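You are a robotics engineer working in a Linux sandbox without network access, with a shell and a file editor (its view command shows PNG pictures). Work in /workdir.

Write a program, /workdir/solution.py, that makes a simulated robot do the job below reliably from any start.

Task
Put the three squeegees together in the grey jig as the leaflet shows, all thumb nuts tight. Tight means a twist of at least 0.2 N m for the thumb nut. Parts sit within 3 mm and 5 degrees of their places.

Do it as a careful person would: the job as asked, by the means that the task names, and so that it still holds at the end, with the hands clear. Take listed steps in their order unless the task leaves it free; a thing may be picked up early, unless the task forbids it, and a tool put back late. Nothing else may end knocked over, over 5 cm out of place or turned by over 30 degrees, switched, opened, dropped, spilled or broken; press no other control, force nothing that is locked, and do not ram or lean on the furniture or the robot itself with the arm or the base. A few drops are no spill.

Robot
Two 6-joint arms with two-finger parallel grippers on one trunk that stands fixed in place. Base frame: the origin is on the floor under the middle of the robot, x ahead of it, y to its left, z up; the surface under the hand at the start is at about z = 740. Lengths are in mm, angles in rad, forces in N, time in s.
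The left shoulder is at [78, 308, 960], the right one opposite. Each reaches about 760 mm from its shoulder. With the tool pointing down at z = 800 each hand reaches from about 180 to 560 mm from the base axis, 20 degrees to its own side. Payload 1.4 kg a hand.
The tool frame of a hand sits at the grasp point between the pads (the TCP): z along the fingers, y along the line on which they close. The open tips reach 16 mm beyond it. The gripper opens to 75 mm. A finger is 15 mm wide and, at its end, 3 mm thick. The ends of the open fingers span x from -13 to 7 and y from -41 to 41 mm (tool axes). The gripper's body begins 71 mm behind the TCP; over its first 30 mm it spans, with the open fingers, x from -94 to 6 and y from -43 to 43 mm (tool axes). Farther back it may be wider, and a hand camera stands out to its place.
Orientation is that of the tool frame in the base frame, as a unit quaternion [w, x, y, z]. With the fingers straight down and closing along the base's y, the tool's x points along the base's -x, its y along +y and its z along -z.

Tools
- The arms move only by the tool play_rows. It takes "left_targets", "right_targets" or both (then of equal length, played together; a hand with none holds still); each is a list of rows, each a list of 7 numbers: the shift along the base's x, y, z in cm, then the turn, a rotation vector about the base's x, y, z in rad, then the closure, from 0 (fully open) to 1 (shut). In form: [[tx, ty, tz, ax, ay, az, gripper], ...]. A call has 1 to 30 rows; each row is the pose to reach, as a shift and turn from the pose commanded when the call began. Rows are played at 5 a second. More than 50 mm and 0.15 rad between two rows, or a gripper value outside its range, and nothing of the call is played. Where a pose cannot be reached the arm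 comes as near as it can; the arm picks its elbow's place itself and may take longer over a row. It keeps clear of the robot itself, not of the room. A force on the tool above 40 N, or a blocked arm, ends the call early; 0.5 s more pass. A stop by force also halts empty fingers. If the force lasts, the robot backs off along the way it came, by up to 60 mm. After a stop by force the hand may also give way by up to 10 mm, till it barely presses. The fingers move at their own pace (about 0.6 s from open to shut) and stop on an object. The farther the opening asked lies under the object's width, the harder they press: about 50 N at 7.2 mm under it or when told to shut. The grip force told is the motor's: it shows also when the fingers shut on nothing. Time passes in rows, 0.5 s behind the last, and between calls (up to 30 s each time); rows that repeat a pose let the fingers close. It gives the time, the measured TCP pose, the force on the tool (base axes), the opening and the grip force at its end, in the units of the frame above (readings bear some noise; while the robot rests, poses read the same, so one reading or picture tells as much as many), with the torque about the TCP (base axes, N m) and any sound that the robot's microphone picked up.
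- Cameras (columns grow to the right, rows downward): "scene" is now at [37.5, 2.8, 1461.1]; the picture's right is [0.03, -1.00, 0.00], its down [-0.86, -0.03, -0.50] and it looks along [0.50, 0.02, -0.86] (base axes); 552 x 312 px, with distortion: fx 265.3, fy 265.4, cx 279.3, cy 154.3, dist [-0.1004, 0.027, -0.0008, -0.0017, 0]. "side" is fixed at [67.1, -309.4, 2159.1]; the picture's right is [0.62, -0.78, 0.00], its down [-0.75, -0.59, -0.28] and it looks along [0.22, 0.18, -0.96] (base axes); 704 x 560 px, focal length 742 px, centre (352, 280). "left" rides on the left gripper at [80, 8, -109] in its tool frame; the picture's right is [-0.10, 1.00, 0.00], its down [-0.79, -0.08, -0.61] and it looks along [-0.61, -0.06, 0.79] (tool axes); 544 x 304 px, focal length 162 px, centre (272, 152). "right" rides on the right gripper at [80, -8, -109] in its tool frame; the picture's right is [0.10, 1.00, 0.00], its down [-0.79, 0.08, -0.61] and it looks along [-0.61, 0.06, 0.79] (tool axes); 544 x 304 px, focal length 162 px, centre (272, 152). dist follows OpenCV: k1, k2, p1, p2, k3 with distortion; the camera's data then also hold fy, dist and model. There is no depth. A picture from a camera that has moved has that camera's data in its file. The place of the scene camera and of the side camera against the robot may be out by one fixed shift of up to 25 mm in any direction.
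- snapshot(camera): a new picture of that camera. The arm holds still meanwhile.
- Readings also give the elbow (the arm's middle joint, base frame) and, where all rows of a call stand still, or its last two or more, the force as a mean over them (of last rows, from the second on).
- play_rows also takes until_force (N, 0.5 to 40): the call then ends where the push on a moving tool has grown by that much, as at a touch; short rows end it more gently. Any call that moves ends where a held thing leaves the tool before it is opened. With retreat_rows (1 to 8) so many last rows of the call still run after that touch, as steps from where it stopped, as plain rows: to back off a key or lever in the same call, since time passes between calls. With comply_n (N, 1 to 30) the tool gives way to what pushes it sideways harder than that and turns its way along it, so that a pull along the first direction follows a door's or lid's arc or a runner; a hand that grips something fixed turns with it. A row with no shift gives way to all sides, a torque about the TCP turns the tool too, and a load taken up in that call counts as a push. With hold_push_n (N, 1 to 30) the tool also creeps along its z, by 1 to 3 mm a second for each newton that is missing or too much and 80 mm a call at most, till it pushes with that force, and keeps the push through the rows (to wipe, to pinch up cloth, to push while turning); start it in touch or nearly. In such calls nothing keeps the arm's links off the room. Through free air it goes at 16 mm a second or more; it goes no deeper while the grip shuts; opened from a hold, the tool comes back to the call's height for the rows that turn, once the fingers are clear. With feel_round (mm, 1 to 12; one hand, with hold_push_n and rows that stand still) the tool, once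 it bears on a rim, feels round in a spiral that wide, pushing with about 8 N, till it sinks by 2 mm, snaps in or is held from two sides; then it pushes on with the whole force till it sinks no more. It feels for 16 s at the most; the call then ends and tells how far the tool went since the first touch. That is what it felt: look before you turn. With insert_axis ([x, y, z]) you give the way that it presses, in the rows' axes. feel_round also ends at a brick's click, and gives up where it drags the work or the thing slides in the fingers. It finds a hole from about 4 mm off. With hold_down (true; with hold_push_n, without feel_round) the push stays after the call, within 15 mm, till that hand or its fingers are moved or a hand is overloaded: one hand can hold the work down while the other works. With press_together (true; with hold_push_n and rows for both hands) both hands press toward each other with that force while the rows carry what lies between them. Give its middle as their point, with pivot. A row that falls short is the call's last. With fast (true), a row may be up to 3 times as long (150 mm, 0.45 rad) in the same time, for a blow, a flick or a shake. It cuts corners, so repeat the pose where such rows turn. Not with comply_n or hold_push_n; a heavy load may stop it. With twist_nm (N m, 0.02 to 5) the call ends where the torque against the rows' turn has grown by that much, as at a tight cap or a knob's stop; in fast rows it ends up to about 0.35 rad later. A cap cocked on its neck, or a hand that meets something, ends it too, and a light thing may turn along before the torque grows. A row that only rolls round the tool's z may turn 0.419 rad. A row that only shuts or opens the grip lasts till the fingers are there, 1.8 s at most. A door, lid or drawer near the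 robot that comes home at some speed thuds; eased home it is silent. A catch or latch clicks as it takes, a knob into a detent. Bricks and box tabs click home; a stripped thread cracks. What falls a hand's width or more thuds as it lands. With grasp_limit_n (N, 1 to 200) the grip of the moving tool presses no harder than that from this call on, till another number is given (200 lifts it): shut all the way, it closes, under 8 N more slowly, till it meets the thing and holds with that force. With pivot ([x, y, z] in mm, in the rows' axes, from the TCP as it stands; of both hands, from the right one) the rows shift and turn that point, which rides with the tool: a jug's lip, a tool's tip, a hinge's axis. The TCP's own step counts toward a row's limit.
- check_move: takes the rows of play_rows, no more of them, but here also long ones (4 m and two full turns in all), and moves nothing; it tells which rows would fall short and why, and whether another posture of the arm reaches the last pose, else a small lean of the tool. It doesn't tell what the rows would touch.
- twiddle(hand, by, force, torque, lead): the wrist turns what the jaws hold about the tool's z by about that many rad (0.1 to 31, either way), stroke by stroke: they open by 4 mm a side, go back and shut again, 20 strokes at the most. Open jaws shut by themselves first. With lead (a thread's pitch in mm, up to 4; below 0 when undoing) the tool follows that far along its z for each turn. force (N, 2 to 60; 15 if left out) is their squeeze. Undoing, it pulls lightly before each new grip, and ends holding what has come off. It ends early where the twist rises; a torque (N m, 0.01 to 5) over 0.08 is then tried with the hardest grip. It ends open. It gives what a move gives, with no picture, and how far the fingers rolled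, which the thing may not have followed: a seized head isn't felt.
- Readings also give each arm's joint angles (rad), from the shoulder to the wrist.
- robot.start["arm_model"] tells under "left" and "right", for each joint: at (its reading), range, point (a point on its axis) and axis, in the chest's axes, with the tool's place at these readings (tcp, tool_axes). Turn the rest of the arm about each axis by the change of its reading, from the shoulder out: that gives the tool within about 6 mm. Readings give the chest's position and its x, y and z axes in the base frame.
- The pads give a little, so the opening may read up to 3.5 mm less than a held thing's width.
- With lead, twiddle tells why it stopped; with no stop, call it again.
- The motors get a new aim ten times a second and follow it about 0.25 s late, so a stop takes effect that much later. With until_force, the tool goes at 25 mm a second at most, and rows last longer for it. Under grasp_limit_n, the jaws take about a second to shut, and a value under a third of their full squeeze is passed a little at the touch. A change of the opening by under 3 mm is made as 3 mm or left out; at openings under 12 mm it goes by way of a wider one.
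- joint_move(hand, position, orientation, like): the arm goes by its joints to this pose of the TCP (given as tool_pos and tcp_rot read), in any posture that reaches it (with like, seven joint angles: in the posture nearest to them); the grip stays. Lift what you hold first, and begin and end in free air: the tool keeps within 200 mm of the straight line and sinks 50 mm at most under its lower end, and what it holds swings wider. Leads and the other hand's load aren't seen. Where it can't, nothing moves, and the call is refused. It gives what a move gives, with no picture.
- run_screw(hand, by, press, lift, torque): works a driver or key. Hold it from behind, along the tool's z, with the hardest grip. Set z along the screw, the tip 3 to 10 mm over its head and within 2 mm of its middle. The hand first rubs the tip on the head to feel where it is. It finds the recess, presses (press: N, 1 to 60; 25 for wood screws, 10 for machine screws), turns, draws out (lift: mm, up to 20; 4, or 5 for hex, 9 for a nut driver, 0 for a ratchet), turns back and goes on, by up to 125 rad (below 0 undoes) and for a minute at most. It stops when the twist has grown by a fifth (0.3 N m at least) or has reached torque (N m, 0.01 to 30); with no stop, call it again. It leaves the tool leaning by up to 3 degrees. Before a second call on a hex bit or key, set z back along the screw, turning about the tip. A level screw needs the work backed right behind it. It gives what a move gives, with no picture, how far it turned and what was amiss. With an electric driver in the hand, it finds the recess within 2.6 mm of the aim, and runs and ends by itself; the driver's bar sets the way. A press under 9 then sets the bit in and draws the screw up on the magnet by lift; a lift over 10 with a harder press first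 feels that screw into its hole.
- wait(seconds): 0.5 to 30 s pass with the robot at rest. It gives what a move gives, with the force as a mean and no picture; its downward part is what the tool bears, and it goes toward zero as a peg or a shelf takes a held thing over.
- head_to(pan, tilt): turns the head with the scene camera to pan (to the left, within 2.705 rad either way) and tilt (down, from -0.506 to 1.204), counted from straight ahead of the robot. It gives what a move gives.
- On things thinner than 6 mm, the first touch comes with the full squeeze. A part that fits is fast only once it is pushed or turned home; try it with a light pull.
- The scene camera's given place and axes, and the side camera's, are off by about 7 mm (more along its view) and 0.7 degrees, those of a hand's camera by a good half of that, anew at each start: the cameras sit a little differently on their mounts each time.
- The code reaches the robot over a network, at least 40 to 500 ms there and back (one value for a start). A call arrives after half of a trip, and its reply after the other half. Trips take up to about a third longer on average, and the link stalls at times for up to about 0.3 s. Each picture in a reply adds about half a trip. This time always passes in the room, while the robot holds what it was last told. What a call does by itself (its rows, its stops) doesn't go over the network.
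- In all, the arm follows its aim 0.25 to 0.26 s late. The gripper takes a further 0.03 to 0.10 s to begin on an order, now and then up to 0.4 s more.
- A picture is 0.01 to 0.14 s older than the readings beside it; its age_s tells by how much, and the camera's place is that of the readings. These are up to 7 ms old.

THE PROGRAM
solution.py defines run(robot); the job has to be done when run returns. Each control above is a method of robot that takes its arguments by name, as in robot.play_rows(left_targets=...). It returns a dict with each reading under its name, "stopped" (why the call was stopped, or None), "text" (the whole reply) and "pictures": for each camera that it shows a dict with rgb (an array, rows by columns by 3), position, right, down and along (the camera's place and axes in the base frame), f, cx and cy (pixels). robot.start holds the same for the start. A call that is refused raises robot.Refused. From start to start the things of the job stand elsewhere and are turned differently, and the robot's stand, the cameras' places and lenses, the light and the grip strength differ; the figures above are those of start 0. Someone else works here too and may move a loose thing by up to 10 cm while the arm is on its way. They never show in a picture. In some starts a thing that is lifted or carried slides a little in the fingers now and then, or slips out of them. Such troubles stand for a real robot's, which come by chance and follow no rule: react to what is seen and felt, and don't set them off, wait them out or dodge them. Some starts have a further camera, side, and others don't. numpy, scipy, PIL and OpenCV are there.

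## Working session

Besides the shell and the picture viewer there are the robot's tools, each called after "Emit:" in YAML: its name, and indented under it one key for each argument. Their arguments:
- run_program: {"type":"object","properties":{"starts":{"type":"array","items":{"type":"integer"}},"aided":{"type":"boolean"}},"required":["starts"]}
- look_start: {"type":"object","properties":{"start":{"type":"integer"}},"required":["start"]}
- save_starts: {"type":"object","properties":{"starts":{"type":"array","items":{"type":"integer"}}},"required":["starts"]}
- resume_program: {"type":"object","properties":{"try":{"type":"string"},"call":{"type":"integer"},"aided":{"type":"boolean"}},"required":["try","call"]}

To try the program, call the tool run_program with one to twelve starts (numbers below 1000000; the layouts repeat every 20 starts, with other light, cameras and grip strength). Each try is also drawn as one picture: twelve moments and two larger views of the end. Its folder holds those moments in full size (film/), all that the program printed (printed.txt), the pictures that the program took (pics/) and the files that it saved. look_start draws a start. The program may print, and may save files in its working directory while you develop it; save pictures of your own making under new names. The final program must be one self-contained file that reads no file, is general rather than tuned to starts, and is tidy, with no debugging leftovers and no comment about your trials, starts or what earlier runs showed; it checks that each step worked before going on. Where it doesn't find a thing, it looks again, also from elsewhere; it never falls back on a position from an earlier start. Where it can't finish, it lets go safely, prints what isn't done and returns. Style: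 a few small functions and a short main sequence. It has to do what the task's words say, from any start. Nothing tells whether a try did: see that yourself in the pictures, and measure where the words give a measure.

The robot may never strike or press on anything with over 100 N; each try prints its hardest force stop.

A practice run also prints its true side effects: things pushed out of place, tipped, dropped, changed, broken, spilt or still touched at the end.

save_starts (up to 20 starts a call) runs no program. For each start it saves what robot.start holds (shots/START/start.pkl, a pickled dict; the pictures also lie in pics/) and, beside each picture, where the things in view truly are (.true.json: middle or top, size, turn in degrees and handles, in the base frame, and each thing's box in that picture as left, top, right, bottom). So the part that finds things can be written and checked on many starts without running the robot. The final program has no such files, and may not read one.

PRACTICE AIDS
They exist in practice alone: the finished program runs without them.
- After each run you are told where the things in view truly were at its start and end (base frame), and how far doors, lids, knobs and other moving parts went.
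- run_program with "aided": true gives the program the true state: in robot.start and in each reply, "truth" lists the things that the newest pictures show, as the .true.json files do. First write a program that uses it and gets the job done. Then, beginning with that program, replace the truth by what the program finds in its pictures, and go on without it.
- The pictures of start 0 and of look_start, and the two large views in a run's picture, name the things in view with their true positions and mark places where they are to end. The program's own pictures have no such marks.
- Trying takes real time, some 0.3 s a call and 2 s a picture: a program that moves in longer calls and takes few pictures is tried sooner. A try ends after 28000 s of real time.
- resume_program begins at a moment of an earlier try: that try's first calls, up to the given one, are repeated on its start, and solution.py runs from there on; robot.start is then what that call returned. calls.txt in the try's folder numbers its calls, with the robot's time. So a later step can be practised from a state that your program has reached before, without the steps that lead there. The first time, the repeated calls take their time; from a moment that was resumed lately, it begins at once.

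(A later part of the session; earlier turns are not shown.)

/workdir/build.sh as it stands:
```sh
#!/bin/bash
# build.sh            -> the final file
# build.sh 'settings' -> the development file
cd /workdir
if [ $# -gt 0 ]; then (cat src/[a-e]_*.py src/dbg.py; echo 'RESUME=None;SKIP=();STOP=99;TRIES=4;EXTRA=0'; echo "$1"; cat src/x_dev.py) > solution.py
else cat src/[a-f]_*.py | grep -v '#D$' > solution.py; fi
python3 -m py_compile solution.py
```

```bash
cd /workdir && cat src/e_steps.py src/dbg.py src/x_dev.py
```

```text
# ---------------------------------------------------------------- taking and placing

def lower(arm, goal, force=4):
    """Go gently down to the goal or to a touch, and tell how far above the goal that is. A stop may be the joints'
    friction, so it has to come twice."""
    for _ in range(3):
        before = arm.tool()[2, 3]
        if not arm.go(goal, pace=2.5, until_force=force) or before - arm.tool()[2, 3] < 1.5:
            break
    log('  lowered', d6(inv(goal @ DOWN) @ arm.tool() @ DOWN), arm.read('contact_force'), bool(arm.reply['stopped'])) #D
    return (arm.tool() - goal)[2, 3]


def pick(part, plan, width):
    """Take the part and lift it. Gives its pose in the tool's frame."""
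    arm, pose = plan.arm, plan.source
    arm.travel(raised(pose @ plan.grip, 28), opening=width + 14)
    for _ in range(3):
        view = arm.look()
        found = locate(part.filtered(view), part.shape, pose, (8, 8, 4, .01, .01, part.spread[5]), enough=.8)
        shot('pick', view, part, found, pose) #D
        if found.share < .45:
            raise Trouble(f'the {part.name} is not where it was')
        pose = found.pose
        if norm(arm.tool() - raised(pose @ plan.grip, 15)) < 1.5:
            break
        arm.settle(raised(pose @ plan.grip, 15))
    short = lower(arm, pose @ plan.grip, 6)
    if short > 5:
        raise Trouble(f'the fingers do not get down to the {part.name}')
    arm.go(opening=0, rest=3)
    log('  gripped', round(short, 1), arm.read('grip_width'), d6(plan.grip @ inv(arm.tool()) @ pose)) #D
    check_grip(arm, part.name, width)
    arm.go(raised(arm.tool(), 30), pace=15)
    check_grip(arm, part.name, width)
    return inv(raised(pose @ plan.grip, short)) @ pose


def check_grip(arm, name, width):
    if not width - 4.5 < arm.read('grip_width') < width + 2:
        raise Trouble(f'the {name} is not in the fingers')


def let_go(arm, height=30):
    arm.go(opening=min(75, arm.read('grip_width') + 12), rest=2)
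    arm.go(raised(arm.tool(), height), pace=15)


def set_down(arm, goal):
    arm.travel(raised(goal, 15))
    lower(arm, raised(goal, -2))
    let_go(arm)


def see_fit(bench, arm, part, hold):
    """The part's pose in the fingers, in which it may have slid, and its seat."""
    check_grip(arm, part.name, part.width)
    view = arm.look()
    found = part.fit_held(view, arm.tool() @ hold)
    shot('hold', view, part, found, arm.tool() @ hold) #D
    if found.share < .3:
        raise Trouble(f'the {part.name} does not show in the fingers')
    view.cover(part.shape.points(found.pose))
    return inv(arm.tool()) @ found.pose, bench.see_seat(view, part)


def gap(part, pose, seat):
    """How far the part's ends are from their places, at most: across and in height."""
    ends = np.outer((-1, 1), [max(part.size[0] / 2 - 20, 0), 0, 0])
    miss = apply(pose, ends) - apply(seat, ends)
    return norm(miss[:, :2], axis=1).max(), miss[:, 2].max()


def feel_height(arm, nut, hold, seat):
    """The nut's pose in the fingers, put right by a touch on its stud: it is too small to judge its distance by eye."""
    arm.settle(raised(seat @ at(y=5), nut.rim + 8) @ inv(hold))
    lower(arm, raised(seat @ at(y=5), nut.rim - 6) @ inv(hold))
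    height = gap(nut, arm.tool() @ hold, seat)[1]
    log('  felt', round(height, 1)) #D
    arm.go(raised(arm.tool(), 5))
    return hold @ at(z=nut.rim - height)


SEARCH = rigid(np.r_[np.zeros((2, 3)), spokes(4), np.zeros((1, 3)), 2 * spokes(7)])


def insert(bench, part, plan, hold):
    """Line the held part up over its seat and lower it. Where it doesn't go in, try a little to the side."""
    arm, twin = plan.arm, inv(bench.jig @ part.seat) @ plan.goal
    arm.travel(raised(plan.goal @ inv(hold), part.rim + 14))
    seen, seat = see_fit(bench, arm, part, hold)
    if isinstance(part, Nut):
        hold = seen = feel_height(arm, part, seen, seat @ twin)
    arm.go(raised(seat @ twin, part.rim + 5) @ inv(seen), pace=10)
    seen, seat = see_fit(bench, arm, part, hold)
    for aside in twin @ SEARCH:
        arm.settle(raised(seat @ aside, part.rim + 3.5) @ inv(seen))
        lower(arm, raised(seat @ aside, part.release - 1) @ inv(seen))
        seen, seat = see_fit(bench, arm, part, hold)
        across, height = gap(part, arm.tool() @ seen, seat @ twin)
        log('  down', round(across, 2), round(height, 1), d6(inv(seat @ twin) @ arm.tool() @ seen)) #D
        if across < 3 and height < part.rim - 4:
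            return let_go(arm)
        arm.go(raised(arm.tool(), max(4, part.rim + 4 - height)), pace=10)
    raise Trouble(f'the {part.name} does not go into its place')


def seen_gap(bench, arm, part):
    """The gap between a part that was let go and its seat."""
    view = arm.look()
    seat = bench.see_seat(view, part, part)
    found = best_fit(part.filtered(view), part.shape, [seat, raised(seat, 5)], (.5, .5, 5, .01, .04, .008), 4)
    shot('seated', view, part, found, seat) #D
    return gap(part, found.pose, seat) if found.share > .4 else (np.inf, np.inf)


def press_home(part, plan):
    """Press on a strip with the shut fingers. Tells how far above its seat it stays."""
    arm, touch = plan.arm, raised(plan.goal @ plan.grip, part.size[2] + 1)
    arm.go(raised(touch, 25), opening=0)
    height = lower(arm, raised(touch, -3), 6) - 3
    log('  pressed', round(height, 1)) #D
    let_go(arm)
    return height


def check_seated(bench, part, plan):
    across, height = seen_gap(bench, plan.arm, part)
    if isinstance(part, (Rubber, Bar)) and across < 2.5 and height > 2.5:
        height = press_home(part, plan)
    if across > 2.5 or height > part.slack:
        raise Trouble(f'the {part.name} does not sit in its place')


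# ---------------------------------------------------------------- bringing things within reach

def approach(bench, shape, pose, options, way, opening):
    """Put the fingers at that one of these poses on a thing from which they can follow a shift. Gives the arm."""
    efforts = np.array([arm.effort(pose @ options) + arm.effort(rigid(way) @ pose @ options) for arm in bench.arms])
    if efforts.min() == np.inf:
        raise Trouble('a thing lies out of reach')
    arm, grip = bench.use(bench.arms[efforts.min(1).argmin()]), options[efforts.min(0).argmin()]
    log(' pull', arm.side, fmt(pose @ grip @ DOWN), way) #D
    arm.travel(raised(pose @ grip, 45), opening=opening)
    for _ in range(2):
        view = arm.look()
        found = locate(view, shape, pose, (10, 10, 6, .02, .02, .1), enough=.8)
        shot('pull', view, shape, found, pose) #D
        if found.share < .45:
            raise Trouble('a thing is not where it was')
        pose = found.pose
        arm.settle(raised(pose @ grip, 22))
    if lower(arm, pose @ grip) > 3.5:
        raise Trouble('the fingers do not get down to a thing')
    return arm


def drag(arm, way, lift=0):
    """Take the fingers, and what they hold or hook, along a shift. The joints' give is made up for."""
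    start, lag = raised(arm.tool(), lift), 0
    for shift in np.linspace(0, way, int(norm(way) / 8) + 2).tolist() + [way] * 4:
        wanted = arm.solve(rigid(shift) @ start)[0]
        arm.go(arm.tool(wanted + lag), pace=8, follow=0)
        lag += .6 * (wanted - arm.angles())
        log('  drag', np.array(shift), (arm.tool() - arm.tool(wanted))[:3, 3], arm.read('contact_force'), (arm.tool(wanted + lag) - arm.tool(wanted))[:3, 3]) #D
        if norm(arm.read('contact_force')) > 25:
            break
    arm.go(raised(arm.tool(), -lift), pace=10, follow=0)


def move_jig(bench, way):
    """Slide the jig by one of its nearest brackets. That end is raised a little, so as not to catch on the table's edge."""
    ahead = np.sign(bench.jig[0, 1])
    slot, options = 0 if ahead > 0 else 2, []
    for side in (-1, 1):
        outside, yaws = (10.3, [(1 - side) * np.pi / 2]) if bench.fitted else (4.5, [0, np.pi])
        options += list(grips((side * (LENGTHS[slot] / 2 + outside), SLOT_Y[slot] - 22.5 * ahead, PLATE + 1), 0, yaws, [0]))
    arm = approach(bench, bench.work(), bench.jig, np.array(options), way, 40)
    arm.go(opening=0, rest=3)
    log('  gripped', arm.read('grip_width')) #D
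    check_grip(arm, 'jig', 28)
    drag(arm, way, 6)
    let_go(arm, 50)


def fetch_jig(bench):
    """The far studs are beyond the hands' reach, so the empty jig is brought nearer."""
    jig = bench.find_jig()
    bench.home = jig if bench.home is None else bench.home
    beyond = jig[0, 3] - np.mean([arm.base[0] for arm in bench.arms]) - 315
    if beyond > 15:
        move_jig(bench, np.array([-beyond, 0, 0]))
    return beyond <= 15


def return_jig(bench):
    way = (bench.home - bench.find_jig())[:3, 3]
    if norm(way) > 35:
        move_jig(bench, way - 20 * unit(way))
    return norm(way) <= 35


def pull_strip(bench, part, pose):
    """Pull it towards the robot by its far edge, with the straight side of two open fingers."""
    ahead, way = np.sign(pose[0, 1]), np.array([-65., 0, 0])
    hooks = grips((0, ahead * (part.width / 2 + 13), 2), 0, [ahead * np.pi / 2])
    arm = approach(bench, part.shape, pose, hooks, way, 75)
    drag(arm, way)
    arm.go(at(4, 0, 4) @ arm.tool(), at(4, 0, 35) @ arm.tool(), pace=15)


def resting(shape, poses, height):
    """The poses, set down on a level."""
    return raised(poses, height - shape.points(poses)[..., 2].min(-1))


def plan_stopover(bench, part, pose):
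    """A handle goes to a free place on its mat, by its ridge or a stud; a nut onto the jig's plate, as upright as may be."""
    if isinstance(part, Handle):
        goals = free_places(bench.overview(), part, yaw_of(bench.jig))
        goals = np.concatenate([goals @ at(yaw=yaw) for yaw in (0, np.pi)])
        studs = [grips((side * STUD_X[part.slot], STUD_Y, 24), 7, (-np.pi / 2, np.pi / 2)) for side in (-1, 1)]
        for options, width in ((part.grips, part.width), (np.concatenate(studs), 6)):
            if plan := bench.plan(pose[None], options, goals):
                return plan, width
    else:
        upright = tilt_of(pose) < 20 * DEG
        sources = pose @ at(yaw=ALL_ROUND if upright else heading(pose[2]) + np.array([0, np.pi]))
        options = grips((0, 0, 11), 5.5, [0], LEANS if upright else np.arange(-180, 180, 5) * DEG)
        stand = min((bench.jig @ at(x, -75, PLATE) for x in (-97, 97)), key=lambda place: abs(place[1, 3]))
        for tilt in np.array([0, 10, 20, 30, 50, 90, 105]) * DEG:
            goals = np.concatenate([stand @ at(yaw=ALL_ROUND) @ rigid(turn=(0, way * tilt, 0)) for way in (-1, 1)])
            if plan := bench.plan(sources, options, resting(part.shape, goals, stand[2, 3])):
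                return plan, part.width
    raise Trouble(f'the {part.name} lies out of reach')


def rearrange(bench, part, pose):
    """Make a part that can't go straight to its seat easier to take."""
    if isinstance(part, (Rubber, Bar)):
        return pull_strip(bench, part, pose)
    plan, width = plan_stopover(bench, part, pose)
    log(' stopover', plan.arm.side, fmt(plan.source @ plan.grip @ DOWN), fmt(plan.goal), fmt(plan.goal @ plan.grip @ DOWN), round(plan.effort, 2)) #D
    set_down(bench.use(plan.arm), plan.goal @ inv(pick(part, plan, width)))


# ---------------------------------------------------------------- the steps

TIGHT = .35                                 # N m: well over the 0.2 that is asked, as the wrist's reading is coarse


def prepare_arm(bench, arm):
    jig = bench.find_jig()
    return calibrate(arm, jig) and norm(bench.find_jig() - jig) < 6


def place(bench, part):
    bench.find_jig()
    pose = bench.find(part)
    askew = tilt_of(pose) > (8 * DEG if isinstance(part, Nut) else 25 * DEG)
    pose = at(*pose[:3, 3], yaw_of(pose)) if tilt_of(pose) < (8 if isinstance(part, Nut) else 3) * DEG else pose
    twins = at(yaw=part.twins)
    plan = None if askew else bench.plan(pose @ twins, part.grips, bench.jig @ part.seat @ twins)
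    if plan is None:
        rearrange(bench, part, pose)
        return False
    log(' plan', plan.arm.side, fmt(plan.source @ plan.grip @ DOWN), fmt(plan.goal @ plan.grip @ DOWN), round(plan.effort, 2)) #D
    bench.use(plan.arm)
    hold = pick(part, plan, part.width)
    try:
        insert(bench, part, plan, hold)
    except Trouble:
        if plan.arm.read('grip_width') > 4:
            set_down(plan.arm, plan.source @ inv(hold))
        raise
    check_seated(bench, part, plan)
    bench.fitted.append(part)
    return True


def line_up(bench, arm, nut):
    """Bring the open fingers round the nut. Gives the tool's poses along a stroke, which keep the wrist over it."""
    place = (bench.jig @ nut.seat)[:3, 3]
    stroke = grips((0, 0, 12), 5.5, heading(place[:2] - arm.base) + np.arange(112.5, -113, -7.5) * DEG, [10 * DEG])
    stroke = stroke[arm.reaches(at(*place) @ stroke)]
    if len(stroke) < 15:
        raise Trouble(f'the {nut.name} is out of reach')
    middle = stroke[len(stroke) // 2]
    arm.travel(at(*place + 28 * UP) @ middle, opening=40)
    for _ in range(2):
        place = bench.see_seat(arm.look(), nut)[:3, 3]
        arm.go(at(*place + 22 * UP) @ middle)
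    lower(arm, at(*place) @ middle)
    return raised(at(*place) @ stroke, np.linspace(0, -1, len(stroke)))


def regrip(arm, nut, stroke):
    """Take the nut anew at the stroke's start. Gives the twist that is read while the wrist turns nothing."""
    arm.go(opening=40, rest=2)
    reached = norm(stroke[:, :3, 0] - arm.tool()[:3, 0], axis=1).argmin()
    arm.go(*stroke[reached::-1], stroke[1])
    idle = arm.read('wrist_torque')[2]
    arm.go(opening=0, rest=2)
    check_grip(arm, nut.name, nut.width)
    return idle


def turn_tight(arm, nut, stroke):
    """One stroke. Where the nut resists it is turned on in steps, as the hand springs back from a stop."""
    idle = regrip(arm, nut, stroke)
    stopped = arm.go(*stroke[2:], twist_nm=.25)
    log('  stroke', len(stroke), norm(stroke[:, :3, 0] - arm.tool()[:3, 0], axis=1).argmin(), round(idle, 2), arm.read('wrist_torque')[2], arm.read('contact_force'), stopped) #D
    if stopped or arm.read('wrist_torque')[2] - idle > .2:
        idle = regrip(arm, nut, stroke)
        for pose in stroke[2:14]:
            arm.go(pose, rest=2, follow=0)
            log('   step', round(idle, 2), arm.read('wrist_torque')[2], round(yaw_of(inv(pose @ DOWN) @ arm.tool() @ DOWN) / DEG, 1), arm.read('contact_force')) #D
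            if arm.read('wrist_torque')[2] - idle > TIGHT:
                for q in stroke[norm(stroke - pose, axis=(1, 2)).argmin() + 1:][:EXTRA]: #D
                    arm.go(q, rest=2, follow=0); log('   more', arm.read('wrist_torque')[2], round(yaw_of(inv(q @ DOWN) @ arm.tool() @ DOWN) / DEG, 1), arm.read('contact_force')) #D
                return True
    return False


def tighten(bench, nut):
    arm = bench.use(bench.nearer_arm(bench.jig @ nut.seat))
    stroke = line_up(bench, arm, nut)
    if not any(turn_tight(arm, nut, stroke) for _ in range(450 // len(stroke))):
        raise Trouble(f'the {nut.name} does not get tight')
    let_go(arm)
    return seen_gap(bench, arm, nut)[1] < 4


def persist(step, bench, *things, tries=8):
    """Repeat a step till it tells that it is done. After a trouble, let go and begin it again."""
    reason = 'it does not come right'
    for _ in range(tries):
        try:
            log('==', step.__name__, *(getattr(thing, 'name', '') for thing in things), 't', max(arm.reply['clock'] for arm in bench.arms)) #D
            for arm in bench.arms:
                if arm.closure == 1:
                    let_go(arm)
            if step(bench, *things):
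                return
        except Trouble as trouble:
            log('TROUBLE', trouble) #D
            reason = trouble
    raise Trouble(reason)
import sys,pickle,time,json,glob,os
np.set_printoptions(precision=2,suppress=True,linewidth=170)
def draw(view,items,k=3,mask=False):
    rgb=np.clip(view.rgb,0,255).astype(np.uint8)
    im=cv2.resize(rgb[...,::-1],None,fx=k,fy=k,interpolation=cv2.INTER_CUBIC)
    if mask:
        cs,_=cv2.findContours((cv2.resize(view.free,None,fx=k,fy=k)<.5).astype(np.uint8),cv2.RETR_LIST,cv2.CHAIN_APPROX_NONE);cv2.drawContours(im,cs,-1,(255,255,0),1)
    for (sh,M),col in zip(items,[(0,0,255),(255,0,255),(0,255,255),(255,0,0)]*9):
        for p in view.outline(sh,M)[1]: cv2.circle(im,tuple(np.round(((p+.5)*k-.5)*8).astype(int)),7,col,-1,cv2.LINE_AA,3)
    return im
def tpose(t): return at(*(np.array(t['centre'])-[0,0,t['size'][2]/2]),t['yaw']*DEG)
def fmt(M):
    v=six(at(yaw=-yaw_of(M))@M);return '(%.1f %.1f %.1f y%.1f t%.1f %.1f)'%(*M[:3,3],yaw_of(M)/DEG,v[3]/DEG,v[4]/DEG)
def d6(M):
    v=six(M);return '[%.1f %.1f %.1f | %.1f %.1f %.1f]'%(*v[:3],*(v[3:]/DEG))
def tile(ims,cols):
    H=max(i.shape[0] for i in ims);W=max(i.shape[1] for i in ims)
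    ims=[cv2.copyMakeBorder(i,0,H-i.shape[0],0,W-i.shape[1],0) for i in ims]
    while len(ims)%cols: ims.append(np.zeros_like(ims[0]))
    return np.vstack([np.hstack(ims[r:r+cols]) for r in range(0,len(ims),cols)])
def scatter(x,y,c=None,title='',W=230,H=170):
    im=np.full((H,W,3),255,np.uint8);x,y=np.array(x,float),np.array(y,float);c=np.zeros(len(x)) if c is None else np.array(c,float)
    n=lambda v:(v-v.min())/(np.ptp(v)+1e-9)
    col=cv2.applyColorMap((n(c)*255).astype(np.uint8)[None],cv2.COLORMAP_JET)[0]
    for a,b,k in zip(n(x),n(y),col): cv2.circle(im,(int(8+a*(W-16)),int(H-20-b*(H-42))),2,k.tolist(),-1)
    cv2.putText(im,'%s y%.1f..%.1f'%(title,y.min(),y.max()),(2,12),0,.38,(0,0,0));cv2.putText(im,'x %.0f..%.0f'%(x.min(),x.max()),(2,H-4),0,.38,(0,0,0))
    cv2.rectangle(im,(0,0),(W-1,H-1),(150,150,150));return im
class Spy:
    def __init__(s,r,n=0): s.r=r;s.start=r.start;s.n=n
    def __getattr__(s,k):
        def f(**kw):
            s.n+=1;rep=getattr(s.r,k)(**kw);s.last=rep
            if k=='snapshot': rep['pictures'][kw['camera']]['call']=s.n
            if rep.get('stopped') and not('until_force' in kw or 'twist_nm' in kw): log('STOP',s.n,rep['stopped'])
            for l in rep.get('text','').splitlines():
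                if any(w in l for w in('sound','short','heard','microphone')): log('TEXT',s.n,l[:200])
            return rep
        return f
LOG=open('log.txt','w');SHOTS=[];SPY=[None]
def log(*a): print(*a,file=LOG,flush=True)
def shot(tag,view,thing,found,guess):
    shape=getattr(thing,'shape',thing);name=getattr(thing,'name','')
    log('   ~%d'%view.data['call'],tag,name,round(found.share,2),d6(inv(guess)@found.pose),fmt(found.pose) if tag in('examine','pull') else '')
    pts,spots,_=view.outline(shape,found.pose)
    SHOTS.append(dict(tag=tag,name=name,call=view.data['call'],cam=view.pose,grey=view.grey,free=np.packbits(view.free>.5),guess=guess,pose=found.pose,share=found.share,spots=spots.astype(np.float32)))
def checkpoint(b,k):
    pickle.dump(dict(start={q:v for q,v in START.items()},jig=b.jig,home=b.home,grey=b.grey,fitted=[PARTS.index(p) for p in b.fitted],k=k,
        arms=[(a.errors,a.grey,a.aim,a.closure) for a in b.arms]),open('state_%d.pkl'%b.robot.n,'wb'));log('CHECKPOINT',b.robot.n)
def steps(b):
    S=[(prepare_arm,a) for a in b.arms]+[(fetch_jig,)]
    for p in PARTS:
        S.append((place,p))
        if isinstance(p,Nut): S.append((tighten,p))
    return S+[(return_jig,)]
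def run(robot):
    global START
    t0=time.time();k0=0
    if RESUME:
        st=pickle.load(open('/workdir/runs/%s/state_%d.pkl'%RESUME,'rb'));spy=Spy(robot,RESUME[1]);now=robot.start;START=spy.start=st['start'];b=Bench(spy)
        b.jig,b.home,b.grey,b.fitted,k0=st['jig'],st['home'],st['grey'],[PARTS[i] for i in st['fitted']],st['k']
        for a,s in zip(b.arms,st['arms']): a.errors,a.grey,a.aim,a.closure=s;a.reply=now
    else: b=Bench(Spy(robot));START=robot.start
    try:
        for k,(f,*a) in enumerate(steps(b)):
            if k<k0 or k in SKIP: continue
            if k>=2:
                b.robot.wait(seconds=.5);checkpoint(b,k)
            if k>=STOP: break
            persist(f,b,*a,tries=TRIES)
    except Trouble as e: print('NOT DONE',e)
    finally:
        pickle.dump(SHOTS,open('shots.pkl','wb'));print('real',round(time.time()-t0),'cpu',round(time.process_time()))
    for a in b.arms: a.park()
```

```bash
cd /workdir && python3 tmp/rep.py 035 | head -40; cat tmp/rep.py; grep -v '~\|drag' runs/035_start100/log.txt | tail -42 | cut -c1-170
```

```text
035_start100 steps 8 stopovers 0 pulls 3 hops 0 last: return_jig
    [148 return_jig] STOP 171 stopped in row 2 (right hand): the held thing left the tool; the c
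    [148 return_jig] stopped in row 2 (right hand): the held thing left the tool; the commanded pose is now the measured one
035_start105 steps 7 stopovers 0 pulls 2 hops 0 last: return_jig
035_start107 steps 7 stopovers 0 pulls 2 hops 0 last: return_jig
# rep.py run : short report of each start of a run
import sys,glob,re
for d in sorted(glob.glob('/workdir/runs/'+sys.argv[1]+'*')):
    try: L=open(d+'/log.txt').read().splitlines()
    except Exception: print(d,'no log');continue
    out=[];cur='';ck=''
    for l in L:
        if l.startswith('CHECKPOINT'): ck=l.split()[1]
        if l.startswith('=='): cur=re.sub(r"squeegee's | t [\d.]+$",'',l[3:])
        if l.startswith('TROUBLE') and not any(w in l for w in('cannot be taken','come nearer','go back')): out.append('[%s %s] %s'%(ck,cur,l[8:]))
        if l.startswith(('STOP','TEXT')): out.append('[%s %s] %s'%(ck,cur,re.sub(r'[\d.]+','',l.replace('out of reach, approached as far as the arm can','')) [:75] if l[0]=='T' else l[:75]))
    hops=sum(1 for l in L if l.startswith('  down'))-sum(1 for l in L if 'seated' in l and l.startswith('   ~'))
    print(d.split('/')[-1],'steps',sum(l.startswith('==') for l in L),'stopovers',sum(l.startswith(' stopover') for l in L),'pulls',sum(l.startswith(' pull') for l in L),'hops',sum(1 for a,b in zip(L,L[1:]) if a.startswith('  down') and 'hold' in b),'last:',cur)
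    prev=None
    for o in out:
        if o!=prev: print('   ',o)
        prev=o
== fetch_jig t 92.4
jig (502.0 -40.7 740.0 y-89.3 t0.1 0.0) 0.97
 pull right (388.8 10.4 772.8 y90.7 t-0.1 -0.0) [-124.91    0.      0.  ]
   settled 1 [ 0.19 -0.01  1.02]
   settled 1 [ 0.51  0.04 -0.22]
  lowered [-0.8 0.5 0.4 | 0.2 0.3 0.3] [-0.2 -0.8 -0.6] False
  gripped 27.8
== fetch_jig t 137.0
jig (380.2 -36.5 740.0 y-87.0 t0.1 -0.0) 0.95
CHECKPOINT 112
== place short handle t 142.8
jig (380.3 -36.5 740.0 y-87.0 t0.1 -0.0) 0.95
  spotted (438.0 248.0 749.0 y90.0 t0.0 0.0) 0.71
  spotted (526.0 278.0 749.0 y90.0 t0.0 0.0) 0.58
  spotted (526.0 228.0 749.0 y93.0 t0.0 0.0) 0.56
  spotted (402.0 196.0 749.0 y93.0 t0.0 0.0) 0.71
 plan left (425.0 196.1 775.6 y-88.3 t0.0 -0.0) (303.2 -38.5 781.9 y-87.0 t0.1 -0.0) 0.07
   settled 1 [-0.52 -0.43  0.94]
  lowered [0.2 0.9 1.0 | 0.0 0.0 0.2] [ 0.   0.4 -0.3] False
  gripped 1.0 29.2 [0.1 -1.1 -0.5 | -0.1 -0.0 0.1]
   settled 1 [-0.31 -0.31 -0.2 ]
  lowered [-0.1 0.1 1.6 | 0.1 -0.2 -0.1] [ 0.2 -0.6 -0.1] True
  down 0.4 1.3 [-0.1 0.3 1.1 | 0.1 0.4 -0.2]
CHECKPOINT 148
== return_jig t 204.6
jig (380.7 -36.6 740.0 y-87.0 t0.1 0.0) 0.88
 pull right (265.3 15.7 772.8 y93.0 t-0.1 -0.0) [101.25  -3.43   0.  ]
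   settled 1 [-0.6   0.83  0.25]
   settled 2 [-0.19  0.28 -0.62]
  lowered [-0.8 -0.7 0.8 | 0.2 0.2 0.1] [-2.4 -1.4  0.5] False
  gripped 27.6
STOP 171 stopped in row 2 (right hand): the held thing left the tool; the commanded pose is now the measured one
TROUBLE stopped in row 2 (right hand): the held thing left the tool; the commanded pose is now the measured one
== return_jig t 240.0
jig (440.4 -43.1 740.0 y-88.7 t0.0 0.1) 0.89
 pull right (326.6 12.7 773.0 y91.3 t-0.0 -0.1) [41.58  1.61  0.  ]
   settled 2 [ 0.92 -0.16 -0.59]
   settled 1 [ 0.98  0.41 -0.44]
  lowered [-0.1 -0.6 0.7 | -0.2 0.1 0.2] [ 0.2 -0.7  0.3] False
  gripped 27.6
== return_jig t 279.1
jig (478.0 -44.3 740.0 y-90.9 t0.1 0.0) 0.94
```

```bash
cd /workdir && ./build.sh 'STOP=99;TRIES=6' && cp -r src dev/src_036
```

```text
(no output)
```

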